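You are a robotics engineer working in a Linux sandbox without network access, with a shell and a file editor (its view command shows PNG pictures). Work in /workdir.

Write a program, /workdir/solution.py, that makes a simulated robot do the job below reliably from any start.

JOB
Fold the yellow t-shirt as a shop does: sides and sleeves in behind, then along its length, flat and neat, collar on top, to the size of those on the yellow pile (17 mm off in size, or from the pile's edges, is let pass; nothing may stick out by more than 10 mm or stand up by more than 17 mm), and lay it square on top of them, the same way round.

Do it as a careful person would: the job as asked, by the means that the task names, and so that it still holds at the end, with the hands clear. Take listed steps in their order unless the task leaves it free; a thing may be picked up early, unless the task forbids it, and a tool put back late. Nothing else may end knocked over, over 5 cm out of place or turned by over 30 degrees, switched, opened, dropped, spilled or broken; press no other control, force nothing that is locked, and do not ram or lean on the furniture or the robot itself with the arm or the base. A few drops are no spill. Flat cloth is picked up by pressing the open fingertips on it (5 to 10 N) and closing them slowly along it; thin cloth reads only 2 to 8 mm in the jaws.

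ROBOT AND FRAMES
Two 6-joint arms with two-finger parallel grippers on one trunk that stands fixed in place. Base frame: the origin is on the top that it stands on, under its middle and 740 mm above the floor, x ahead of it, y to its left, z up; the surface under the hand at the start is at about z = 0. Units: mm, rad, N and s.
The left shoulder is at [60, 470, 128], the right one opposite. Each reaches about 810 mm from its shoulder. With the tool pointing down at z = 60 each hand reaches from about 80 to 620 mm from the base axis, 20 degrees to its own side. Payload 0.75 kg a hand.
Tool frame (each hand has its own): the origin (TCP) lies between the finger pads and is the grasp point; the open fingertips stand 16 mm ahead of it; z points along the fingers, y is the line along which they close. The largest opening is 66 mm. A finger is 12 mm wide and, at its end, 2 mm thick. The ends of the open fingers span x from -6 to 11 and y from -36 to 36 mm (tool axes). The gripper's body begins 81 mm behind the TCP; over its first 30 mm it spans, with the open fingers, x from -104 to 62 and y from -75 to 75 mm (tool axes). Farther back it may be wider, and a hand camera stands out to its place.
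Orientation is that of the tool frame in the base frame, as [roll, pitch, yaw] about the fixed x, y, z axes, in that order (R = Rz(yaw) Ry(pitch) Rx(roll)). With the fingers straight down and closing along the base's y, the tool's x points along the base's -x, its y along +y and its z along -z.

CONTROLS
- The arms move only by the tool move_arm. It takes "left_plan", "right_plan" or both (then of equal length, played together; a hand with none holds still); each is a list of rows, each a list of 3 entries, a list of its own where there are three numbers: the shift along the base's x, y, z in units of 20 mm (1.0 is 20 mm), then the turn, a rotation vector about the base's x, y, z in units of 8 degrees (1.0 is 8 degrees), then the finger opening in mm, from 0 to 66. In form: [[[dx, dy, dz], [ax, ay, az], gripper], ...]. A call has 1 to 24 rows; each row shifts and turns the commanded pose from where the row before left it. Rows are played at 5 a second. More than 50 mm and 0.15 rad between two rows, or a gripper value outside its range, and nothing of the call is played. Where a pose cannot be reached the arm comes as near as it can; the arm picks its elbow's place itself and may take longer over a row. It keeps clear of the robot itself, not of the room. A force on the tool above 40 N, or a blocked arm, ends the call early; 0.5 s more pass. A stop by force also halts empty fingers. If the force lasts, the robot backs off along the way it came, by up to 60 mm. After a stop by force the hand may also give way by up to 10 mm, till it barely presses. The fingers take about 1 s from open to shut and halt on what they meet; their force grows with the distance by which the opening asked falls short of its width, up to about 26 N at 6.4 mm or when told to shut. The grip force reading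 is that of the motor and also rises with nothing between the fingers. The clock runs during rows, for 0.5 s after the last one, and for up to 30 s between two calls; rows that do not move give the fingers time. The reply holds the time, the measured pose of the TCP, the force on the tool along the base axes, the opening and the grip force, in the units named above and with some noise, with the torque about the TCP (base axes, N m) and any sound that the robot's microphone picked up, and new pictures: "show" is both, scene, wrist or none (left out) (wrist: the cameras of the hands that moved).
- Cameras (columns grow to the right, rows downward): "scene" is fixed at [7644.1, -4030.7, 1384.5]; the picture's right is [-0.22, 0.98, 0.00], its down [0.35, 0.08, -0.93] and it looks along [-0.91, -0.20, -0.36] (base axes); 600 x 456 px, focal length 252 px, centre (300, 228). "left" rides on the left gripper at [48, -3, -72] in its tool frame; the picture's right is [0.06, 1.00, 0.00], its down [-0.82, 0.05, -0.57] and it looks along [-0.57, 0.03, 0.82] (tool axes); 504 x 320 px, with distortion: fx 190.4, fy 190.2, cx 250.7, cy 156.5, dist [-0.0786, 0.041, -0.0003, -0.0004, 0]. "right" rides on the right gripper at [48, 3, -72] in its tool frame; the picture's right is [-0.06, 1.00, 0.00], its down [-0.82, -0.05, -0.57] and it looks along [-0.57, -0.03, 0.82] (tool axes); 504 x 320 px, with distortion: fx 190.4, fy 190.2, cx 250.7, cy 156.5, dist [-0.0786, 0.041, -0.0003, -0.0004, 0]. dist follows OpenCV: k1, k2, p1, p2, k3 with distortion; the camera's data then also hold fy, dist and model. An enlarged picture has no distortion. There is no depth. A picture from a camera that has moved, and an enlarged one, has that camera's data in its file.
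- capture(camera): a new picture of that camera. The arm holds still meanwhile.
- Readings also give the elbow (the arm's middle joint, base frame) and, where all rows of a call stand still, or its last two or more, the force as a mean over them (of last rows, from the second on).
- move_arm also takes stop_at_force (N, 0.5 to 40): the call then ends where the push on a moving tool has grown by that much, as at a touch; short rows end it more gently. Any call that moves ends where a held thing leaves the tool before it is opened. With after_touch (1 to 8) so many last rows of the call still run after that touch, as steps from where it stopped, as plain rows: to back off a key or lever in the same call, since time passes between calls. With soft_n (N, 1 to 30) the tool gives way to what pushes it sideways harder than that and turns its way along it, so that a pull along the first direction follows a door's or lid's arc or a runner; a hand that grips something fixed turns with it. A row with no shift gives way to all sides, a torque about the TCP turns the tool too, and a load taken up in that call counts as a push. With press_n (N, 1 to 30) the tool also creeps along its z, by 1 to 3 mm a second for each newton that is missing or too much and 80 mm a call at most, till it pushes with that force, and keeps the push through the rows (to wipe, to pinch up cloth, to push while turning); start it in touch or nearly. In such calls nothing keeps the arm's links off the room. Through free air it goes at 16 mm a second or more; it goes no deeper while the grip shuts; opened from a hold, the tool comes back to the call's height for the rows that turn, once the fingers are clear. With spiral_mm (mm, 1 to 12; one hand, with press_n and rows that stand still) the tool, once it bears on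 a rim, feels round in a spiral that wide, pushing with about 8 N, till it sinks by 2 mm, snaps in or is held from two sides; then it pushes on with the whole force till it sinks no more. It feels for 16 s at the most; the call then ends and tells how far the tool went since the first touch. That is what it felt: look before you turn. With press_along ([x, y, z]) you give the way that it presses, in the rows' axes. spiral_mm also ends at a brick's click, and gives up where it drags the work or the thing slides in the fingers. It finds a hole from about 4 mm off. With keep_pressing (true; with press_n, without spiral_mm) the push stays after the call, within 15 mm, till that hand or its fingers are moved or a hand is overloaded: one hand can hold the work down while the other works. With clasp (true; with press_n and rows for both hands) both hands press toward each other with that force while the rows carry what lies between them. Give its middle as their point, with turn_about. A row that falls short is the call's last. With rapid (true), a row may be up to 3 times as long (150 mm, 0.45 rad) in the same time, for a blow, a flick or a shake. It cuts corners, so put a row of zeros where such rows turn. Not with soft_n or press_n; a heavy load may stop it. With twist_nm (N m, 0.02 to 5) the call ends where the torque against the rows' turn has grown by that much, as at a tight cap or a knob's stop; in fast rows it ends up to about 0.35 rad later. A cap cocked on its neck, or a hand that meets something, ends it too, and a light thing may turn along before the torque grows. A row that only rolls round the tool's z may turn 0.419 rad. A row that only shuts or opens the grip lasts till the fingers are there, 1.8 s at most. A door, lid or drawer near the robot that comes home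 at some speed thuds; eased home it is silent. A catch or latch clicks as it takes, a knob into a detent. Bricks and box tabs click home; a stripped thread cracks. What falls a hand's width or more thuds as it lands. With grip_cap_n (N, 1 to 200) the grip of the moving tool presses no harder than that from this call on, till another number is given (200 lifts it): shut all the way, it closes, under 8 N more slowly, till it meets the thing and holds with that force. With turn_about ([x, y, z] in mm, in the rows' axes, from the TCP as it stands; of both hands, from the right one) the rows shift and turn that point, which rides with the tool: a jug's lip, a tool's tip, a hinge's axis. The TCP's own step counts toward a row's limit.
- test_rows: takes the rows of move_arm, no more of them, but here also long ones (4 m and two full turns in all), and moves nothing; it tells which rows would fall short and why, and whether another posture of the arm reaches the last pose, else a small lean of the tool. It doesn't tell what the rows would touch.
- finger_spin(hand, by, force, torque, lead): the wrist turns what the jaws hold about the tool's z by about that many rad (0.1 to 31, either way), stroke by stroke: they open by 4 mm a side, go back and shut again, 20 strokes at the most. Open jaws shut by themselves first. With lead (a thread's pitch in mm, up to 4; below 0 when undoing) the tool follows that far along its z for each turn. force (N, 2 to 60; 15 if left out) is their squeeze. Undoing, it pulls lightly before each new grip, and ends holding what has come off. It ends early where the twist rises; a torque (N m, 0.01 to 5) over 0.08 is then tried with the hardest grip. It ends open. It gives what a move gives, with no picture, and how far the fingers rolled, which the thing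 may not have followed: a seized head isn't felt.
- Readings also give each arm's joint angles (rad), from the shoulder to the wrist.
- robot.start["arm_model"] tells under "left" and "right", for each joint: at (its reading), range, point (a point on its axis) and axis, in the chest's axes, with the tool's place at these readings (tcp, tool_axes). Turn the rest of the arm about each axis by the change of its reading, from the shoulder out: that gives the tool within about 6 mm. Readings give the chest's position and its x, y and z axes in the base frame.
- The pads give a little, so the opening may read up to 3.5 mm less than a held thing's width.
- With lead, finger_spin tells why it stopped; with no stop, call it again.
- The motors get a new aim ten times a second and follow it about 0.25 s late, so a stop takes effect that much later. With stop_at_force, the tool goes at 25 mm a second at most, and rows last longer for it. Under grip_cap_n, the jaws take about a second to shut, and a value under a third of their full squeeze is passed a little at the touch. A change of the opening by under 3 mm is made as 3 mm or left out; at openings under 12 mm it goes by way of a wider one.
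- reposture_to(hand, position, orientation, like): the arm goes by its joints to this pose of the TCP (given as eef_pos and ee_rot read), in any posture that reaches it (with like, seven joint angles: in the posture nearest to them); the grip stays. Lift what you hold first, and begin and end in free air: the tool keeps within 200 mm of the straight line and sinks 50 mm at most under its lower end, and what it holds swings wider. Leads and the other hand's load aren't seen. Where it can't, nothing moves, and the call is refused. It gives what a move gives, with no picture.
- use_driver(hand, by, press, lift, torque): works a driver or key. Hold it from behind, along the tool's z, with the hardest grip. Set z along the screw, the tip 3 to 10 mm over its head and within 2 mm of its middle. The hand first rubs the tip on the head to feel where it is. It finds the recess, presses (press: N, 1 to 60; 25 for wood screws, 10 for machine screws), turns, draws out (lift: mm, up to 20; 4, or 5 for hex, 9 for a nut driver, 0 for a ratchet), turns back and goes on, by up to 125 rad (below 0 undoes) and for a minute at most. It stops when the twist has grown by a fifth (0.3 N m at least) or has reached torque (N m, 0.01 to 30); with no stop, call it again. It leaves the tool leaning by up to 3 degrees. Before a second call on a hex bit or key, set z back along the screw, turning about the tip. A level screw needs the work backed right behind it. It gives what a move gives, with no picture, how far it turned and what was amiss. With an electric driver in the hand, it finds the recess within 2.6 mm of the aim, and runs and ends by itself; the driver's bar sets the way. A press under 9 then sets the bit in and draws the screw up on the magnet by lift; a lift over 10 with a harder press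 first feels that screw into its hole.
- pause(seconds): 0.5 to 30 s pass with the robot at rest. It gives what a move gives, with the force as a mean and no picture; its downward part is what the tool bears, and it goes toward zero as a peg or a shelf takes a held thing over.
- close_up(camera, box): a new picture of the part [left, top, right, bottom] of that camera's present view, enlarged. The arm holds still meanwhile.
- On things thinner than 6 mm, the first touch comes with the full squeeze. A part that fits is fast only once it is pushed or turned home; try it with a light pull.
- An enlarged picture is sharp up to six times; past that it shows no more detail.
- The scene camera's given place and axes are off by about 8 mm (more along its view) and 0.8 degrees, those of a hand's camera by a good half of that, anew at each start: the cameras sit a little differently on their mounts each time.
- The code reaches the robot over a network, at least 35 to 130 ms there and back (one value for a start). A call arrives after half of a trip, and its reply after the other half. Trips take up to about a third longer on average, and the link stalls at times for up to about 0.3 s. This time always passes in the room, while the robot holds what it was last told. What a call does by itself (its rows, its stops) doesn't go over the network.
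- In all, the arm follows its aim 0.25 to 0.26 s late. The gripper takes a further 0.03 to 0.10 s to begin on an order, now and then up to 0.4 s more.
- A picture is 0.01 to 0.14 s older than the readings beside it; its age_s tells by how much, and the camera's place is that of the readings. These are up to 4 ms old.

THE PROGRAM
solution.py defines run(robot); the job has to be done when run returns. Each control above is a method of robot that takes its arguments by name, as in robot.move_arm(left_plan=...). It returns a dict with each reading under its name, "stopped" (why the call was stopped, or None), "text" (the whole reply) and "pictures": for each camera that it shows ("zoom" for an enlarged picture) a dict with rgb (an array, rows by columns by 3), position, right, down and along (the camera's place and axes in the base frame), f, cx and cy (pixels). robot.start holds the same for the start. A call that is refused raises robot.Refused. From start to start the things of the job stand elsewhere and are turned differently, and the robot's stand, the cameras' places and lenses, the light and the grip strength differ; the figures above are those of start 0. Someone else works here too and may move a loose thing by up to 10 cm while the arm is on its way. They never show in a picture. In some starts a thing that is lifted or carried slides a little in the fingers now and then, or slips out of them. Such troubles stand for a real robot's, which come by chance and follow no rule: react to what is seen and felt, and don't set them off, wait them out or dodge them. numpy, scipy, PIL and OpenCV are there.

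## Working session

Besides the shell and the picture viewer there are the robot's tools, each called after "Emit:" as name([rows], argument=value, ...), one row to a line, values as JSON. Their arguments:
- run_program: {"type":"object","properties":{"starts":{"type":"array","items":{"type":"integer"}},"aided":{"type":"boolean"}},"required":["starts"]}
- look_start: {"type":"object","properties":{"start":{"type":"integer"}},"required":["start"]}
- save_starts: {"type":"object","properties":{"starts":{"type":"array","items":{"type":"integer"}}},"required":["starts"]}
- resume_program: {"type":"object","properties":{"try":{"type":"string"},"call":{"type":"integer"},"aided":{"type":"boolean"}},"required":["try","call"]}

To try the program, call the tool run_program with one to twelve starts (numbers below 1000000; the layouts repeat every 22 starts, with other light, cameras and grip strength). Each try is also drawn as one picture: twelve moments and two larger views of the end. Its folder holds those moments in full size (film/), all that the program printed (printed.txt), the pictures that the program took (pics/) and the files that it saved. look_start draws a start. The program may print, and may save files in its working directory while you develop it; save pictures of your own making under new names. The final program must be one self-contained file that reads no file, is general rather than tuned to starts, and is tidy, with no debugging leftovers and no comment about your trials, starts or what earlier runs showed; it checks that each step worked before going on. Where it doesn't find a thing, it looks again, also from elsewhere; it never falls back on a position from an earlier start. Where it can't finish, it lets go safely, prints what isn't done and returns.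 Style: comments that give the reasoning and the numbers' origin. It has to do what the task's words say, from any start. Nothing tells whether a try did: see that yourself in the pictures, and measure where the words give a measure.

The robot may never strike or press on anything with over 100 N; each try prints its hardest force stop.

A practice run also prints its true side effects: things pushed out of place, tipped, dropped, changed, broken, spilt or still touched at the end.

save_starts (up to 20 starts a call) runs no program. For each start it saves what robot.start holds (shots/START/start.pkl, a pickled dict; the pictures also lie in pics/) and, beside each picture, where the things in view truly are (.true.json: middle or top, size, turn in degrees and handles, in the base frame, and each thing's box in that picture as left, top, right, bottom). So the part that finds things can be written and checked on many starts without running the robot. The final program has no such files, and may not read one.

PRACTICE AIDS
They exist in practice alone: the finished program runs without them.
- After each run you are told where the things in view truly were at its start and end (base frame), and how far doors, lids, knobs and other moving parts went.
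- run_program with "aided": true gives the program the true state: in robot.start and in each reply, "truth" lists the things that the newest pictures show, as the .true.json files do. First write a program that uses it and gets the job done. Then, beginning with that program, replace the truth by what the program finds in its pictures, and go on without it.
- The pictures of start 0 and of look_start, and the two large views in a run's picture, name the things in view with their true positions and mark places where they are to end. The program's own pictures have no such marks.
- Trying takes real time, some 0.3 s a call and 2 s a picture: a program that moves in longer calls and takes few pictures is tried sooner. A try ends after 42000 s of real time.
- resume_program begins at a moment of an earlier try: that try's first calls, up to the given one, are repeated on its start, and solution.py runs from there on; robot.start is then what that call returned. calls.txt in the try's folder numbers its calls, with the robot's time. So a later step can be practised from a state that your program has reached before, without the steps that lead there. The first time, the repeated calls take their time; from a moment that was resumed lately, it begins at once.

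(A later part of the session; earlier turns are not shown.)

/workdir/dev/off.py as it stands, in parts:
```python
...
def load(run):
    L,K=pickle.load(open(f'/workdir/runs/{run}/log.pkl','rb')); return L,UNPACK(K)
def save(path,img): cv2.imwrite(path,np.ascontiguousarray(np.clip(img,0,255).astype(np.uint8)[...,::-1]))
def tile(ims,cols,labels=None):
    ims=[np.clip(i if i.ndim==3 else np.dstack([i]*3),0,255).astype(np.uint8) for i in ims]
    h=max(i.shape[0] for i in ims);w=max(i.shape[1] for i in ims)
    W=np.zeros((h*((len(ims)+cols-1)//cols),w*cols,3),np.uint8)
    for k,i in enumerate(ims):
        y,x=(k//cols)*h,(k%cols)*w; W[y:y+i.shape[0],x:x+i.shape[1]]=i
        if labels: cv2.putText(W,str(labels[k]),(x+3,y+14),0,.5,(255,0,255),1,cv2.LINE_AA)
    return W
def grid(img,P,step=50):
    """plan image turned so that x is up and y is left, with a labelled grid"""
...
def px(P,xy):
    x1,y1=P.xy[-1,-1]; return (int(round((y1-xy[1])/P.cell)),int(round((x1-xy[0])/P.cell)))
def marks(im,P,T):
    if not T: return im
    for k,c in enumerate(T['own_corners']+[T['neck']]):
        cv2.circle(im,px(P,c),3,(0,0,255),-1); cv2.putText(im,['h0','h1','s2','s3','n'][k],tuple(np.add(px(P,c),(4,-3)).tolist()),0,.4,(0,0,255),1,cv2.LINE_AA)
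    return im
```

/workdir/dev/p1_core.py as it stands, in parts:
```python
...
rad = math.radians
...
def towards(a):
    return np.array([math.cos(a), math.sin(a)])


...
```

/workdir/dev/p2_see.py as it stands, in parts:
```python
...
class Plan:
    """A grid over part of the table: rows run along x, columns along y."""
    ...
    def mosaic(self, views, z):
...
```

```bash
cd /workdir/dev; cat > t4.py <<'EOF'
from off import *
R=sys.argv[1]; keys=sys.argv[2].split(',')
S=[int(x) for x in sys.argv[3].split(',')] if len(sys.argv)>3 else (13,35,57,79,101,123,145,167,189,211,233,255)
ims=[];lab=[]
for s in S:
    L,K=load(f'{R}_start{s}')
    for key in keys:
        P=Plan((350,165),np.array([290,290]),1.85)
        m=P.mosaic(K[key],3)[0] if K.get(key) else np.zeros(P.shape+(3,))
        ims.append(marks(grid(m,P,100),P,K.get(key+'_T'))); lab.append(f'{s} {key}')
save('/tmp/a.png',tile(ims,6,lab))
EOF
python3 t4.py 014 one,two,three;  for s in 13 57 167 211; do echo == $s; sed -n '/^#37/,$p' ../runs/014_start$s/log.txt | grep -v "w=6[56].* Fz.*w=6[56]" | cut -c1-190 | sed 's/array//g'; done | head -90
```

```text
== 13
#37 t=40.4 wall=148 rapid |l n=5 [110.  107.8 126.6] e=[ 2. -0. -3.] w=30.0 Fz=3.7 |r n=5 [289.8  59.7 132.1] e=[-0.  2.  2.] w=30.0 Fz=-6.9
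#38 t=41.8 wall=157  |l n=3 [106.5 109.1  57.3] e=[-1.  1. -3.] w=30.0 Fz=6.0 |r n=3 [290.5  57.6  58.8] e=[ 0. -0. -1.] w=30.0 Fz=5.9
#39 t=43.4 wall=214  |l n=5 [108.  107.8   4.9] e=[-0. -0.  5.] w=30.0 Fz=13.7 |r n=5 [290.3  60.7   6.7] e=[ 0.  2. 12.] w=30.0 Fz=13.2
#40 t=45.6 wall=366  |l n=5 [109.8 106.3   4.8] e=[ 2. -1.  5.] w=5.7 Fz=2.9 |r n=5 [289.   62.6   6. ] e=[-1.  4. 11.] w=5.9 Fz=1.4 STOPPED stopped in row 4 (right hand): the held thing lef
#41 t=46.9 wall=457  |l n=1 [109.6 106.    4.9] e=[-0. -0.  0.] w=3.2 Fz=7.6 |r n=1 [289.3  62.8   6. ] e=[0. 0. 0.] w=2.9 Fz=0.1
pinched {'left': ([109.6, 106.0, 4.9], 3.2), 'right': ([289.3, 62.8, 6.0], 2.9)}
#42 t=50.1 wall=621 rapid |l n=13 [352.3 315.9 387.9] e=[ 5. -5.  3.] w=2.9 Fz=-16.5 |r n=13 [324.8  18.  394.9] e=[ 4. 11. 10.] w=2.7 Fz=11.9
hang 0.2 409.0 [[411.0, 228.0, 141.0], [306.0, 84.0, 54.0], [342.0, 31.0, 320.0], [316.0, 317.0, 369.0]] [402.0, 124.0, 339.0]
#44 t=55.0 wall=817 rapid |l n=21 [168.8 334.6  15.3] e=[ 5. -2.  3.] w=2.9 Fz=-1.1 |r n=21 [136.9  24.7  18. ] e=[0. 2. 6.] w=2.7 Fz=5.3
#45 t=61.6 wall=1076  |l n=3 [165.1 335.1  14.9] e=[ 2. -2.  3.] w=40.0 Fz=-1.9 |r n=3 [136.6  23.5  16.6] e=[0. 1. 5.] w=40.5 Fz=1.5
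#46 t=62.8 wall=1116 rapid |l n=3 [165.6 330.7 105.9] e=[ 2. -6.  3.] w=40.0 Fz=-7.9 |r n=3 [137.4  26.4 107.5] e=[1. 3. 5.] w=40.5 Fz=-7.5
one 0.61 37.0 [[404.0, 235.0, 17.0], [448.0, 53.0, 6.0], [193.0, 4.0, 15.0], [157.0, 324.0, 1.0]] [239.0, 122.0, 6.0]
#60 t=69.6 wall=1138 rapid |l n=4 [383.9 176.7 334.9] e=[ 8. -9.  1.] w=65.9 Fz=-5.2
hem {'left': ([418., 286.]), 'right': ([450.,  54.])} {'left': ([397.5 , 258.95]), 'right': ([422.95,  74.5 ])}
#64 t=71.7 wall=1144 rapid |l n=4 [398.2 256.3  95.2] e=[ 1. -3. -5.] w=30.0 Fz=3.8 |r n=4 [425.6  81.1 111.3] e=[ 2.  6. 11.] w=30.0 Fz=5.4
#65 t=72.9 wall=1146  |l n=3 [397.1 259.2  31.8] e=[-0.  0.  2.] w=30.0 Fz=3.9 |r n=3 [424.   76.6  36. ] e=[1. 2. 6.] w=30.0 Fz=3.5
#66 t=74.1 wall=1171  |l n=3 [399.2 255.8   3.2] e=[ 2. -3.  5.] w=30.0 Fz=16.5 |r n=3 [423.   75.9   5.2] e=[-0.  1. 13.] w=30.0 Fz=10.1
#67 t=81.1 wall=1546  |l n=5 [400.1 254.3   2.7] e=[ 2. -4.  5.] w=7.1 Fz=16.3 |r n=5 [424.7  77.8   5.3] e=[ 1.  3. 13.] w=2.9 Fz=5.6
pinched {'left': ([400.1, 254.3, 2.7], 7.1), 'right': ([424.7, 77.8, 5.3], 2.9)}
#68 t=84.2 wall=1683 rapid |l n=12 [378.4 234.3 443.3] e=[ 4. -6. -2.] w=2.7 Fz=-19.5 |r n=12 [343.8  59.6 443.1] e=[ 2.  7. -2.] w=2.8 Fz=-7.5
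hang 0.14 461.0 [[370.0, 214.0, 461.0], [357.0, 49.0, 421.0], [328.0, 2.0, 113.0], [335.0, 211.0, 102.0]] [392.0, 131.0, 45.0]
#70 t=88.9 wall=1843 rapid |l n=20 [576.9 201.   11.5] e=[-5. -3. -1.] w=2.7 Fz=4.6 |r n=20 [547.2  16.2  11.1] e=[-1. -0. -1.] w=2.7 Fz=2.0
#71 t=92.0 wall=1955  |l n=3 [584.2 201.7  13.2] e=[ 3. -2.  1.] w=39.5 Fz=4.7 |r n=3 [548.7  17.   10. ] e=[ 0.  1. -2.] w=39.8 Fz=3.2
#72 t=93.5 wall=1987 rapid |l n=3 [584.4 199.3  97.4] e=[ 3. -4. -5.] w=39.9 Fz=-7.3 |r n=3 [549.5  18.5 101.5] e=[ 1.  2. -1.] w=39.8 Fz=1.7
two 0.8 31.0 [[586.0, 179.0, 14.0], [564.0, -14.0, 6.0], [268.0, 35.0, 5.0], [244.0, 266.0, 11.0]] [176.0, 180.0, 2.0]
#86 t=100.4 wall=2005 rapid |l n=4 [396.7 213.2 332. ] e=[ 4. -8. -2.] w=65.9 Fz=-10.5
shoulders {'left': ([245.64, 287.83]), 'right': ([207.64,  53.83])}
#89 t=102.2 wall=2011 rapid |l n=3 [248.2 284.  102.3] e=[ 3. -4.  2.] w=30.0 Fz=2.1 |r n=3 [206.6  54.3 103. ] e=[-1.  0.  3.] w=29.7 Fz=5.5
#90 t=103.3 wall=2013  |l n=3 [245.5 286.   33. ] e=[-0. -2.  3.] w=30.0 Fz=5.9 |r n=3 [209.1  53.4  32.7] e=[ 1. -0.  3.] w=29.7 Fz=5.0
#91 t=104.5 wall=2042  |l n=3 [249.  284.4   4.6] e=[ 3. -3.  5.] w=29.8 Fz=27.0 |r n=3 [209.5  56.1   3. ] e=[2. 2. 8.] w=29.5 Fz=14.0
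#92 t=111.1 wall=2311  |l n=5 [251.  286.3   4.8] e=[ 5. -1.  5.] w=0.0 Fz=19.9 |r n=5 [210.   56.6   3. ] e=[2. 2. 8.] w=5.3 Fz=11.0
pinched {'left': ([251.0, 286.3, 4.8], 0.0), 'right': ([210.0, 56.6, 3.0], 5.3)}
#93 t=113.1 wall=2373 rapid |l n=14 [274.3 280.2 106.4] e=[-122.   11. -332.] w=0.0 Fz=-1.1 |r n=14 [230.9  50.3 110.8] e=[-123.   27. -324.] w=4.8 Fz=0.0 STOPPED stopped in row 4 (left hand
hang 0.72 119.0 [[577.0, 174.0, 14.0], [551.0, -19.0, 6.0], [202.0, 13.0, 28.0], [233.0, 223.0, 9.0]] [183.0, 134.0, 28.0]
#95 t=118.7 wall=2512 rapid |l n=24 [485.8 249.4 280.2] e=[ 4. -4. -3.] w=0.0 Fz=11.1 |r n=24 [441.5  19.9 295.1] e=[ 2.  3. 12.] w=2.9 Fz=4.5
#96 t=121.2 wall=2557 rapid |l n=10 [199.6 303.6  13.1] e=[ 4. -0.  1.] w=0.0 Fz=-2.4 |r n=10 [156.4  62.4  20.1] e=[ 2. -4.  8.] w=2.8 Fz=5.1
#97 t=123.2 wall=2585  |l n=3 [195.4 302.9  11.4] e=[-0. -1. -1.] w=40.2 Fz=-1.5 |r n=3 [153.8  67.7  19.1] e=[-0.  1.  7.] w=39.9 Fz=0.5
#98 t=124.4 wall=2596 rapid |l n=3 [197.9 303.3 102.7] e=[ 2. -0.  1.] w=40.2 Fz=-7.3 |r n=3 [155.6  70.  106.2] e=[1. 3. 4.] w=39.9 Fz=-6.7
three 0.35 49.0 [[561.0, 106.0, 11.0], [443.0, -31.0, 2.0], [204.0, 10.0, 4.0], [463.0, 23.0, 1.0]] [260.0, 93.0, 7.0]
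#113 t=130.9 wall=2613 rapid |l n=4 [401.1 251.2 331.1] e=[16. -9. -3.] w=65.9 Fz=-12.9
== 57
#37 t=42.1 wall=166 rapid |l n=5 [109.7 107.3 131.6] e=[ 2. -1.  2.] w=29.9 Fz=3.5 |r n=5 [290.6  54.1 129.9] e=[ 1. -4. -0.] w=29.9 Fz=-6.2
#38 t=43.3 wall=170  |l n=3 [105.4 109.   60.9] e=[-3.  1.  1.] w=29.9 Fz=5.9 |r n=3 [290.3  56.7  59.7] e=[ 0. -1. -0.] w=29.9 Fz=5.5
#39 t=44.9 wall=223  |l n=5 [109.9 106.4   5.5] e=[ 2. -1.  6.] w=29.9 Fz=17.7 |r n=5 [289.2  60.    5.8] e=[-1.  2. 11.] w=29.9 Fz=12.7
#40 t=51.5 wall=714  |l n=5 [111.9 103.6   5.3] e=[ 4. -4.  5.] w=5.2 Fz=8.7 |r n=5 [285.1  64.5   4.9] e=[-5.  6. 10.] w=5.8 Fz=16.1
pinched {'left': ([111.9, 103.6, 5.3], 5.2), 'right': ([285.1, 64.5, 4.9], 5.8)}
#41 t=54.7 wall=882 rapid |l n=13 [351.8 315.6 383.1] e=[ 4. -5. -2.] w=2.9 Fz=-15.1 |r n=13 [324.9  12.7 382.4] e=[ 4.  6. -3.] w=2.3 Fz=-3.8
hang 0.24 68.0 [[177.0, 113.0, 1.0], [174.0, 88.0, 1.0], [235.0, 52.0, 1.0], [114.0, 73.0, 7.0]] [251.0, 112.0, 10.0]
#43 t=59.7 wall=1086 rapid |l n=21 [164.7 337.6  12.1] e=[1. 1. 0.] w=2.9 Fz=-0.3 |r n=21 [135.1  25.4  13. ] e=[-1.  2.  1.] w=2.3 Fz=4.6
#44 t=67.0 wall=1379  |l n=3 [162.9 338.2  11.7] e=[-1.  1. -0.] w=40.3 Fz=-3.5 |r n=3 [136.3  22.5   8.9] e=[-0. -0. -3.] w=40.3 Fz=-0.2
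#45 t=68.2 wall=1425  |l n=3 [165.5 335.5 102.5] e=[ 2. -1. -1.] w=40.3 Fz=-7.7 |r n=3 [136.3  25.9 100. ] e=[-0.  3. -3.] w=40.3 Fz=-7.1
one 0.24 68.0 [[177.0, 113.0, 1.0], [174.0, 88.0, 1.0], [235.0, 52.0, 1.0], [114.0, 73.0, 7.0]] [251.0, 112.0, 10.0]
#59 t=75.1 wall=1446 rapid |l n=4 [378.3 183.6 336.4] e=[ 2. -2.  2.] w=66.1 Fz=-4.8
hem {'left': ([420., 278.]), 'right': ([444.,  78.])} {'left': ([405.15, 259.1 ]), 'right': ([425.1 ,  92.85])}
#63 t=77.2 wall=1452 rapid |l n=4 [402.9 257.9  95.9] e=[-2. -1. -4.] w=20.3 Fz=5.2 |r n=4 [424.8  95.2  99.2] e=[-0.  2. -1.] w=20.3 Fz=-1.8
#64 t=78.4 wall=1455  |l n=3 [404.8 258.2  28.7] e=[-0. -1. -1.] w=20.3 Fz=5.6 |r n=3 [424.5  92.3  27.1] e=[-1. -1. -3.] w=20.3 Fz=2.5
#65 t=79.8 wall=1490  |l n=3 [405.7 258.2   3.5] e=[ 0. -1.  5.] w=20.3 Fz=17.3 |r n=3 [429.6  96.6   5.3] e=[ 4.  4. 14.] w=20.3 Fz=5.3
#66 t=86.6 wall=1747  |l n=5 [406.1 256.3   3.2] e=[ 1. -3.  5.] w=5.8 Fz=16.2 |r n=5 [426.4  96.4   4.8] e=[ 1.  3. 14.] w=1.7 Fz=11.2
pinched {'left': ([406.1, 256.3, 3.2], 5.8), 'right': ([426.4, 96.4, 4.8], 1.7)}
#67 t=89.5 wall=1861 rapid |l n=12 [381.  228.9 444.6] e=[ 8. -2. -0.] w=2.3 Fz=-16.1 |r n=12 [344.4  68.4 437.6] e=[ 1.  7. -7.] w=1.4 Fz=-5.5
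hang 0.15 452.0 [[378.0, 226.0, 446.0], [363.0, 70.0, 404.0], [316.0, -27.0, 105.0], [356.0, 198.0, 89.0]] [361.0, 172.0, 28.0]
#69 t=94.2 wall=2017 rapid |l n=20 [578.  195.7  12. ] e=[-2.  1.  0.] w=2.3 Fz=1.8 |r n=20 [548.6  25.   14.4] e=[-2. -1.  2.] w=1.2 Fz=-0.8
#70 t=96.0 wall=2081  |l n=3 [582.  193.6  13.2] e=[ 2. -1.  1.] w=29.9 Fz=5.6 |r n=3 [550.3  25.6  13.9] e=[0. 0. 2.] w=30.2 Fz=3.9
#71 t=97.2 wall=2111 rapid |l n=3 [581.  194.3  98.9] e=[ 1. -0. -3.] w=30.4 Fz=-7.7 |r n=3 [550.9  27.1  99.6] e=[ 1.  2. -2.] w=30.2 Fz=-7.4
two 0.78 26.0 [[576.0, 194.0, 8.0], [523.0, 22.0, 1.0], [218.0, -27.0, 8.0], [227.0, 246.0, 15.0]] [168.0, 203.0, 7.0]
#88 t=104.7 wall=2132 rapid |l n=4 [398.6 222.  334. ] e=[6. 1. 0.] w=66.1 Fz=-5.3
shoulders {'left': ([224.74, 291.05]), 'right': ([194.74,  57.05])}
#91 t=106.7 wall=2137 rapid |l n=4 [227.8 291.1 101.4] e=[ 3. -0.  1.] w=19.7 Fz=3.1 |r n=4 [192.9  59.9 104.1] e=[-2.  3.  4.] w=20.3 Fz=4.5
#92 t=107.9 wall=2139  |l n=3 [225.1 290.8  31.1] e=[ 0. -0.  1.] w=19.7 Fz=6.9 |r n=3 [195.8  58.1  33. ] e=[1. 1. 3.] w=20.3 Fz=4.6
#93 t=109.1 wall=2164  |l n=3 [227.4 289.1   4.7] e=[ 2. -2.  5.] w=19.7 Fz=22.2 |r n=3 [194.8  59.1   1.9] e=[0. 2. 7.] w=20.3 Fz=11.3
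#94 t=111.5 wall=2245  |l n=5 [229.1 288.4   4.4] e=[ 4. -2.  5.] w=0.0 Fz=19.6 |r n=5 [199.   58.4   1.7] e=[4. 1. 7.] w=2.0 Fz=10.9
pinched {'left': ([229.1, 288.4, 4.4], 0.0), 'right': ([199.0, 58.4, 1.7], 2.0)}
#95 t=114.9 wall=2335 rapid |l n=14 [405.5 264.4 439.7] e=[ 5. -3. -0.] w=0.0 Fz=3.5 |r n=14 [361.5  36.5 435.6] e=[ 3.  6. -4.] w=1.7 Fz=-2.5
hang 0.17 444.0 [[468.0, 105.0, 1.0], [355.0, -7.0, 82.0], [401.0, -6.0, 368.0], [312.0, 36.0, 53.0]] [364.0, -9.0, 303.0]
#97 t=120.5 wall=2485 rapid |l n=24 [195.2 303.9  10.4] e=[-1.  1. -2.] w=0.0 Fz=-2.4 |r n=24 [153.7  63.2  12.4] e=[-1. -4.  1.] w=1.7 Fz=4.9
#98 t=122.1 wall=2521  |l n=3 [196.5 302.5  12.7] e=[ 1. -1.  1.] w=30.2 Fz=-10.4 |r n=3 [153.3  65.   13. ] e=[-1. -2.  1.] w=30.2 Fz=0.8
#99 t=123.3 wall=2532 rapid |l n=3 [197.9 303.7 100.9] e=[ 2.  1. -1.] w=30.2 Fz=-8.1 |r n=3 [153.1  69.1  99.9] e=[-1.  2. -2.] w=30.2 Fz=-7.4
three 0.36 48.0 [[495.0, 105.0, 2.0], [462.0, -53.0, 2.0], [195.0, -12.0, 6.0], [434.0, -26.0, 10.0]] [262.0, -6.0, 2.0]
#115 t=130.4 wall=2550 rapid |l n=4 [388.3 256.6 335.2] e=[ 3. -3.  1.] w=66.1 Fz=-10.2
== 167
#37 t=39.2 wall=155 rapid |l n=5 [108.2 111.1 131.1] e=[0. 3. 1.] w=30.0 Fz=4.4 |r n=5 [290.9  54.9 132. ] e=[ 1. -3.  2.] w=30.0 Fz=-6.1
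#38 t=40.3 wall=157  |l n=3 [104.7 111.6  60.8] e=[-3.  4.  1.] w=30.0 Fz=5.3 |r n=3 [290.3  56.3  64. ] e=[ 0. -2.  4.] w=30.0 Fz=5.5
#39 t=41.9 wall=212  |l n=5 [109.7 103.5   5. ] e=[ 2. -4.  5.] w=30.0 Fz=17.3 |r n=5 [291.   62.8   5.2] e=[ 0.  5. 10.] w=30.0 Fz=17.0
#40 t=44.3 wall=386  |l n=5 [112.4 101.8   5.1] e=[ 4. -6.  5.] w=6.7 Fz=0.9 |r n=5 [289.4  63.3   3.8] e=[-1.  5.  9.] w=5.2 Fz=3.0 STOPPED stopped in row 4 (right hand): the held thing lef
#41 t=45.5 wall=474  |l n=1 [112.7 100.6   5.5] e=[ 0. -1.  0.] w=3.0 Fz=6.9 |r n=1 [289.9  63.4   3.6] e=[ 1.  0. -0.] w=3.3 Fz=5.6
pinched {'left': ([112.7, 100.6, 5.5], 3.0), 'right': ([289.9, 63.4, 3.6], 3.3)}
#42 t=48.8 wall=625 rapid |l n=13 [348.4 319.  384.5] e=[ 1. -2. -0.] w=3.0 Fz=-15.6 |r n=13 [327.3  14.2 393.3] e=[6. 7. 8.] w=3.0 Fz=-7.8
hang 0.21 413.0 [[425.0, 241.0, 153.0], [296.0, 77.0, 71.0], [345.0, 18.0, 323.0], [316.0, 322.0, 372.0]] [396.0, 116.0, 335.0]
#44 t=50.8 wall=703 rapid |l n=7 [347.3 310.3 386.9] e=[ 0. -5.  2.] w=3.0 Fz=6.8 |r n=7 [320.2  18.8 387.5] e=[-1.  7.  3.] w=3.0 Fz=18.4
```

View /tmp/a.png

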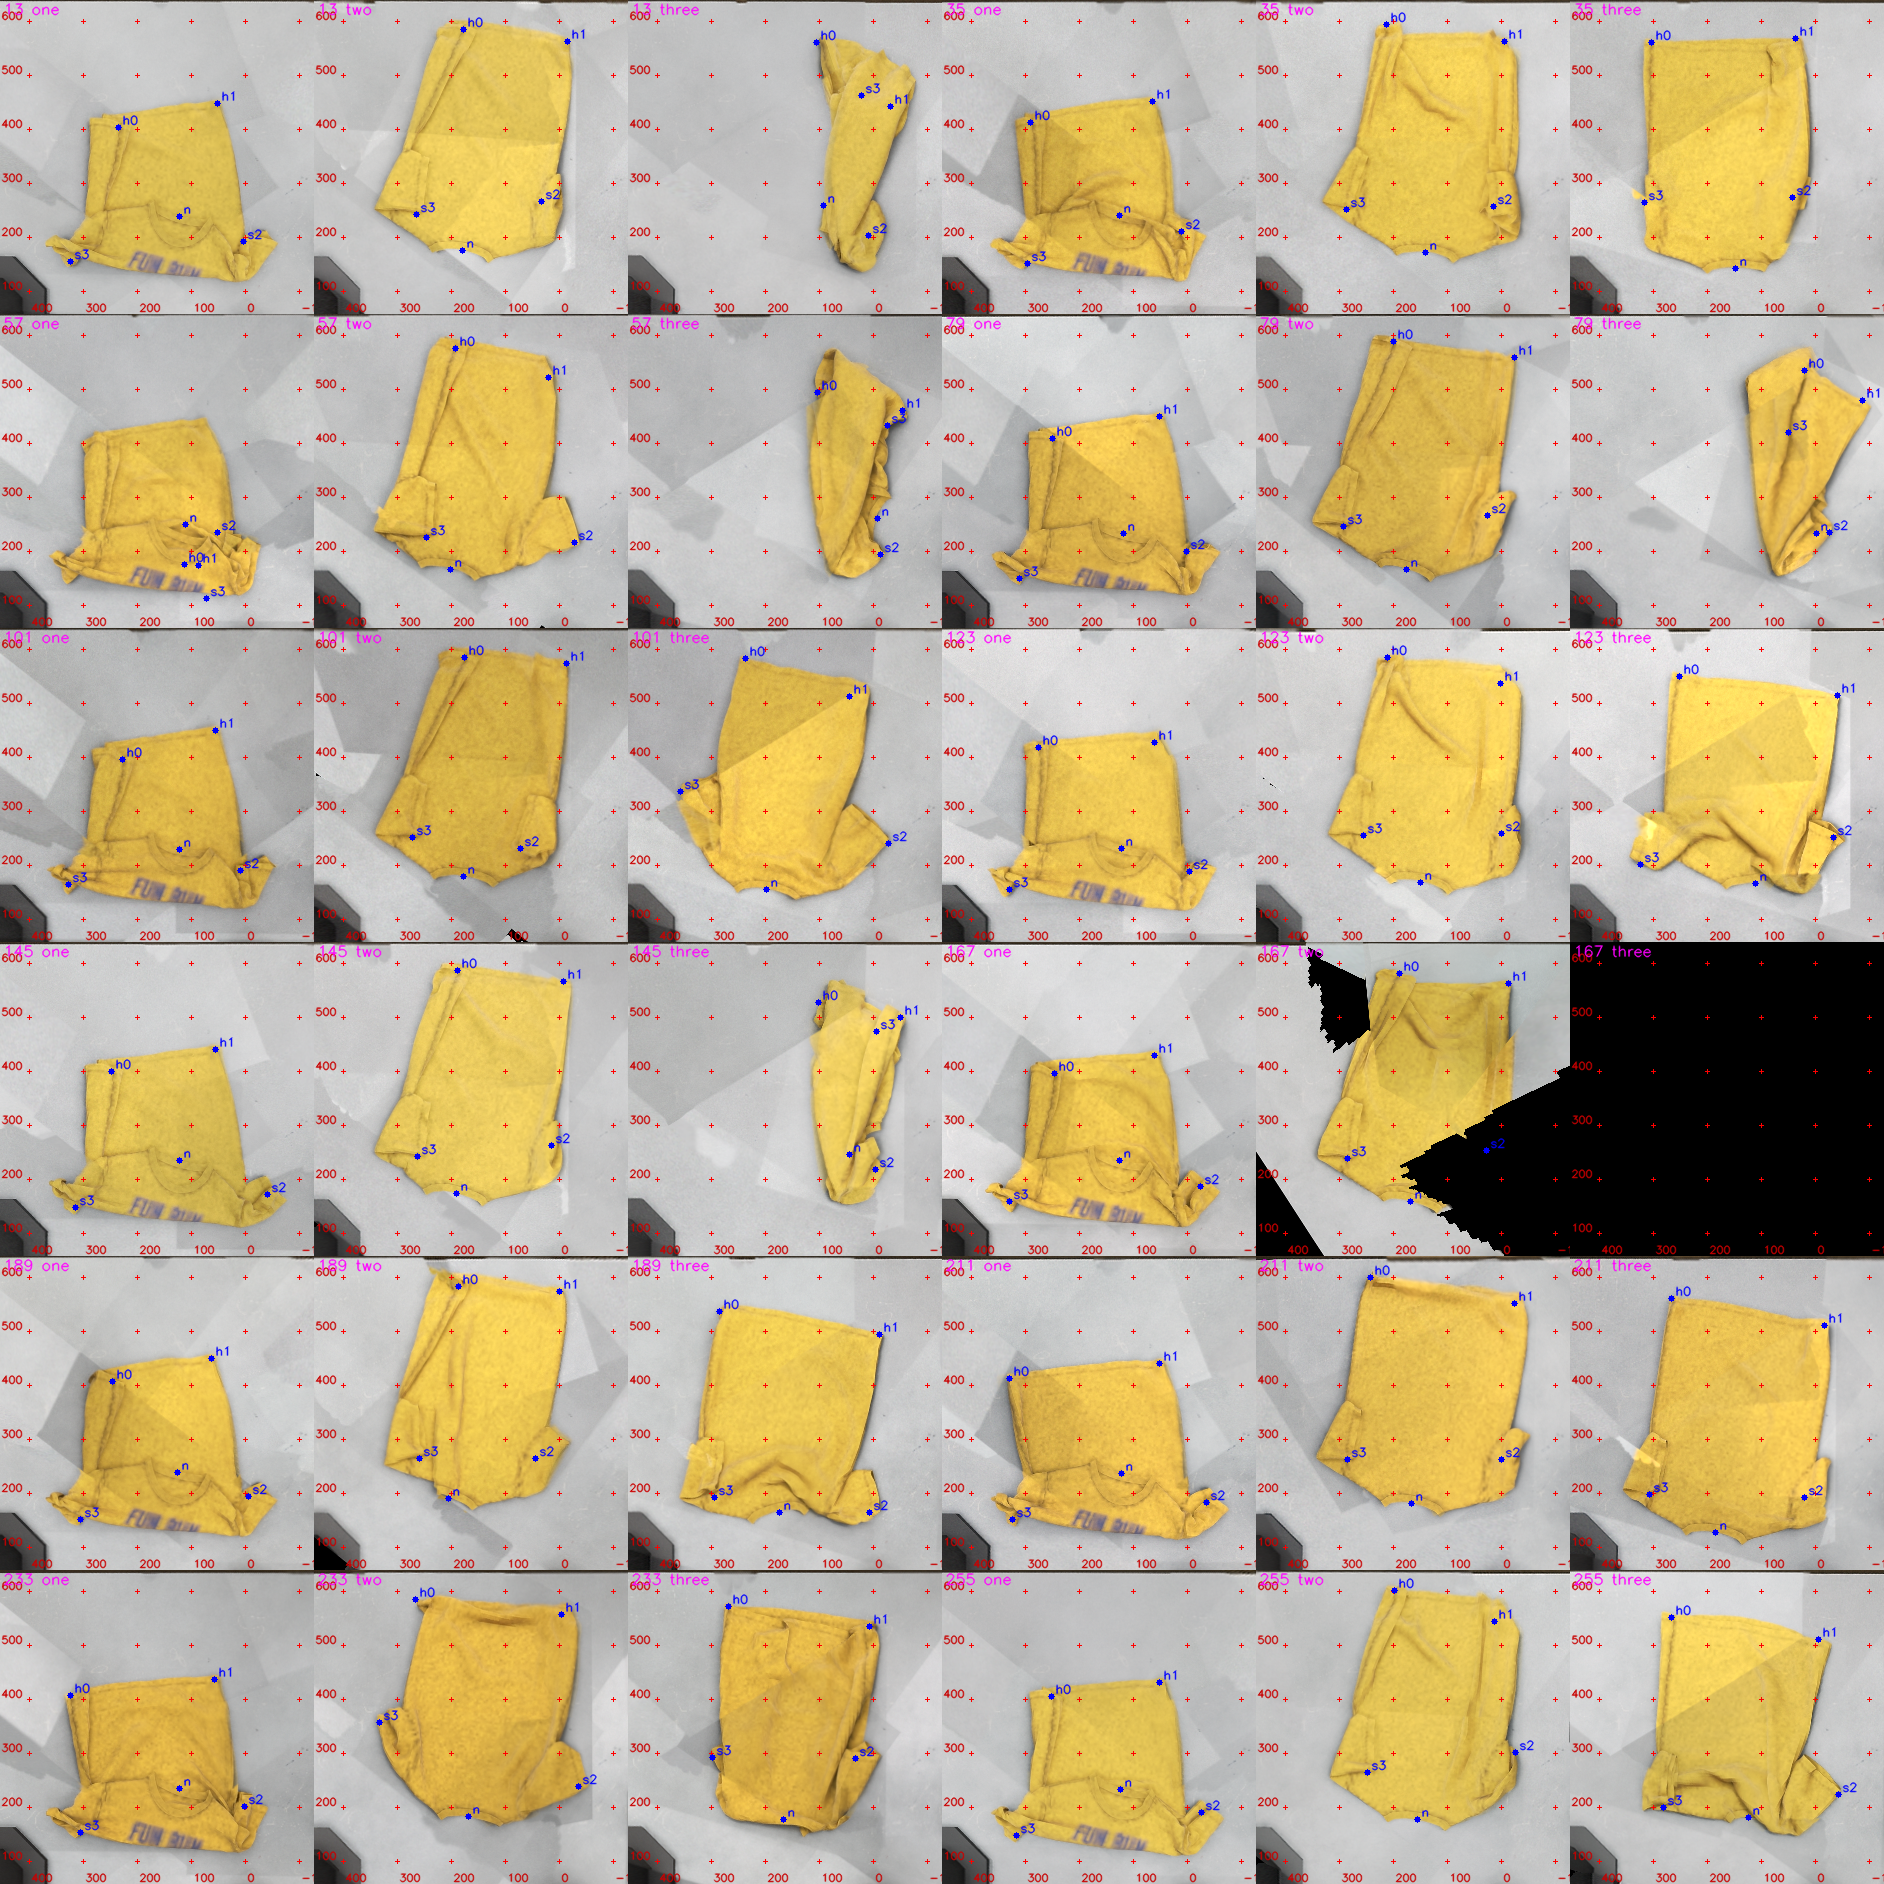

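```bash
cd /workdir/dev; cat > t8.py <<'EOF'
from off import *
ims=[]
for s,key in ((211,'two'),(57,'two')):
    L,K=load(f'014_start{s}')
    P=Plan((380,150),np.array([240,220]),.7)
    m=P.mosaic(K[key],3)[0]
    ims.append(marks(grid(m,P,50),P,K.get(key+'_T')))
L,K=load('009_start57'); P=Plan((229,-265),np.array([170,170]),.7)
im=grid(P.mosaic(K['scan'],62)[0],P,50)
a=rad(-118);c=np.array([229,-265.])
pts=np.array([px(P,c+i*94.5*towards(a)+j*114.5*towards(a+math.pi/2)) for i,j in((1,1),(1,-1),(-1,-1),(-1,1))])
cv2.polylines(im,[pts],True,(255,0,0),1,cv2.LINE_AA); ims.append(im)
save('/tmp/a.png',tile(ims,3))
EOF
python3 t8.py; grep -h "force" ../runs/014_start167/log.txt | cut -c1-250 | head -5; sed -n '/^one/,/^two/p' ../runs/014_start167/log.txt | tail -8 | cut -c1-220;  sed -n '/^two/,$p' ../runs/014_start167/log.txt | head -8 | cut -c1-250
```

```text
#77 t=89.2 wall=1737 rapid |l n=6 [558.9 201.5 139.5] e=[ 314. -104. -276.] w=65.9 Fz=1.2 |r n=6 [513.9   8.8 107.5] e=[ 245.  161. -322.] w=65.5 Fz=-4.3 STOPPED stopped in row 3 (right hand): the force on the tool passed its limit 
#85 t=90.7 wall=1744 rapid |l n=5 [520.3 197.8 148.9] e=[ 244.  -40. -167.] w=65.9 Fz=-1.7 |r n=5 [488.2 -20.  142.6] e=[ 176.  150. -190.] w=65.5 Fz=-7.5 STOPPED stopped in row 3 (right hand): the force on the tool passed its limit 
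#69 t=78.4 wall=1455 rapid |l n=12 [377.3 238.6 444.4] e=[ 2. -3. -1.] w=1.9 Fz=-17.0 |r n=12 [340.9  58.4 443.5] e=[-1.  7. -1.] w=1.9 Fz=-4.8
hang 0.17 455.0 [[368.0, 225.0, 451.0], [354.0, 48.0, 426.0], [335.0, 25.0, 95.0], [336.0, 254.0, 91.0]] [345.0, 139.0, 22.0]
#71 t=83.0 wall=1594 rapid |l n=20 [581.5 207.1   9.5] e=[-0.  2. -3.] w=1.9 Fz=0.5 |r n=20 [544.4  11.9  11. ] e=[-4. -3. -1.] w=1.9 Fz=1.5
#72 t=84.0 wall=1631  |l n=2 [586.5 204.5   3.8] e=[ 4. -0.  7.] w=1.9 Fz=12.2 |r n=2 [549.3  14.7   6.2] e=[ 1. -0. 11.] w=1.9 Fz=8.3
#73 t=85.7 wall=1693  |l n=3 [589.3 204.2   9.2] e=[ 7. -1. 12.] w=29.2 Fz=11.2 |r n=3 [547.6  17.4   6.2] e=[-1.  2. 11.] w=30.3 Fz=5.0
#74 t=86.9 wall=1725 rapid |l n=3 [585.8 200.6  94.7] e=[ 4. -4. -7.] w=30.3 Fz=-5.5 |r n=3 [546.9  13.8 100.9] e=[-1. -1. -1.] w=30.3 Fz=-3.0
#75 t=88.1 wall=1734  |l n=1 [583.8 203.9  93.7] e=[ 2. -1. -8.] w=65.9 Fz=-0.7 |r n=1 [547.3  14.1 101.4] e=[-1. -1. -1.] w=65.5 Fz=5.2
two 0.81 30.0 [[581.0, 190.0, 5.0], [563.0, -13.0, 9.0], [254.0, 29.0, 1.0], [240.0, 286.0, 12.0]] [160.0, 169.0, 2.0]
two 0.81 30.0 [[581.0, 190.0, 5.0], [563.0, -13.0, 9.0], [254.0, 29.0, 1.0], [240.0, 286.0, 12.0]] [160.0, 169.0, 2.0]
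#77 t=89.2 wall=1737 rapid |l n=6 [558.9 201.5 139.5] e=[ 314. -104. -276.] w=65.9 Fz=1.2 |r n=6 [513.9   8.8 107.5] e=[ 245.  161. -322.] w=65.5 Fz=-4.3 STOPPED stopped in row 3 (right hand): the force on the tool passed its limit 
#85 t=90.7 wall=1744 rapid |l n=5 [520.3 197.8 148.9] e=[ 244.  -40. -167.] w=65.9 Fz=-1.7 |r n=5 [488.2 -20.  142.6] e=[ 176.  150. -190.] w=65.5 Fz=-7.5 STOPPED stopped in row 3 (right hand): the force on the tool passed its limit 
#96 t=92.8 wall=1752 rapid |l n=5 [254.7 351.2 317.5] e=[ 9.  2. -5.] w=65.9 Fz=5.6
shoulders {'left': array([208.74, 257.05]), 'right': array([312.74,  71.05])}
#99 t=94.5 wall=1756 rapid |l n=3 [209.8 254.4  96.3] e=[ 1. -3. -4.] w=19.6 Fz=1.3 |r n=3 [316.   78.7  99.5] e=[ 3.  8. -0.] w=20.0 Fz=-0.7
#100 t=95.6 wall=1759  |l n=3 [211.8 258.8  30.2] e=[3. 2. 0.] w=19.6 Fz=7.6 |r n=3 [315.6  75.9  32.1] e=[2. 5. 2.] w=20.0 Fz=5.4
#101 t=96.8 wall=1784  |l n=3 [213.2 251.6   6.5] e=[ 4. -5.  8.] w=19.6 Fz=24.7 |r n=3 [314.5  74.8   5.1] e=[ 1.  3. 12.] w=20.0 Fz=13.1
```

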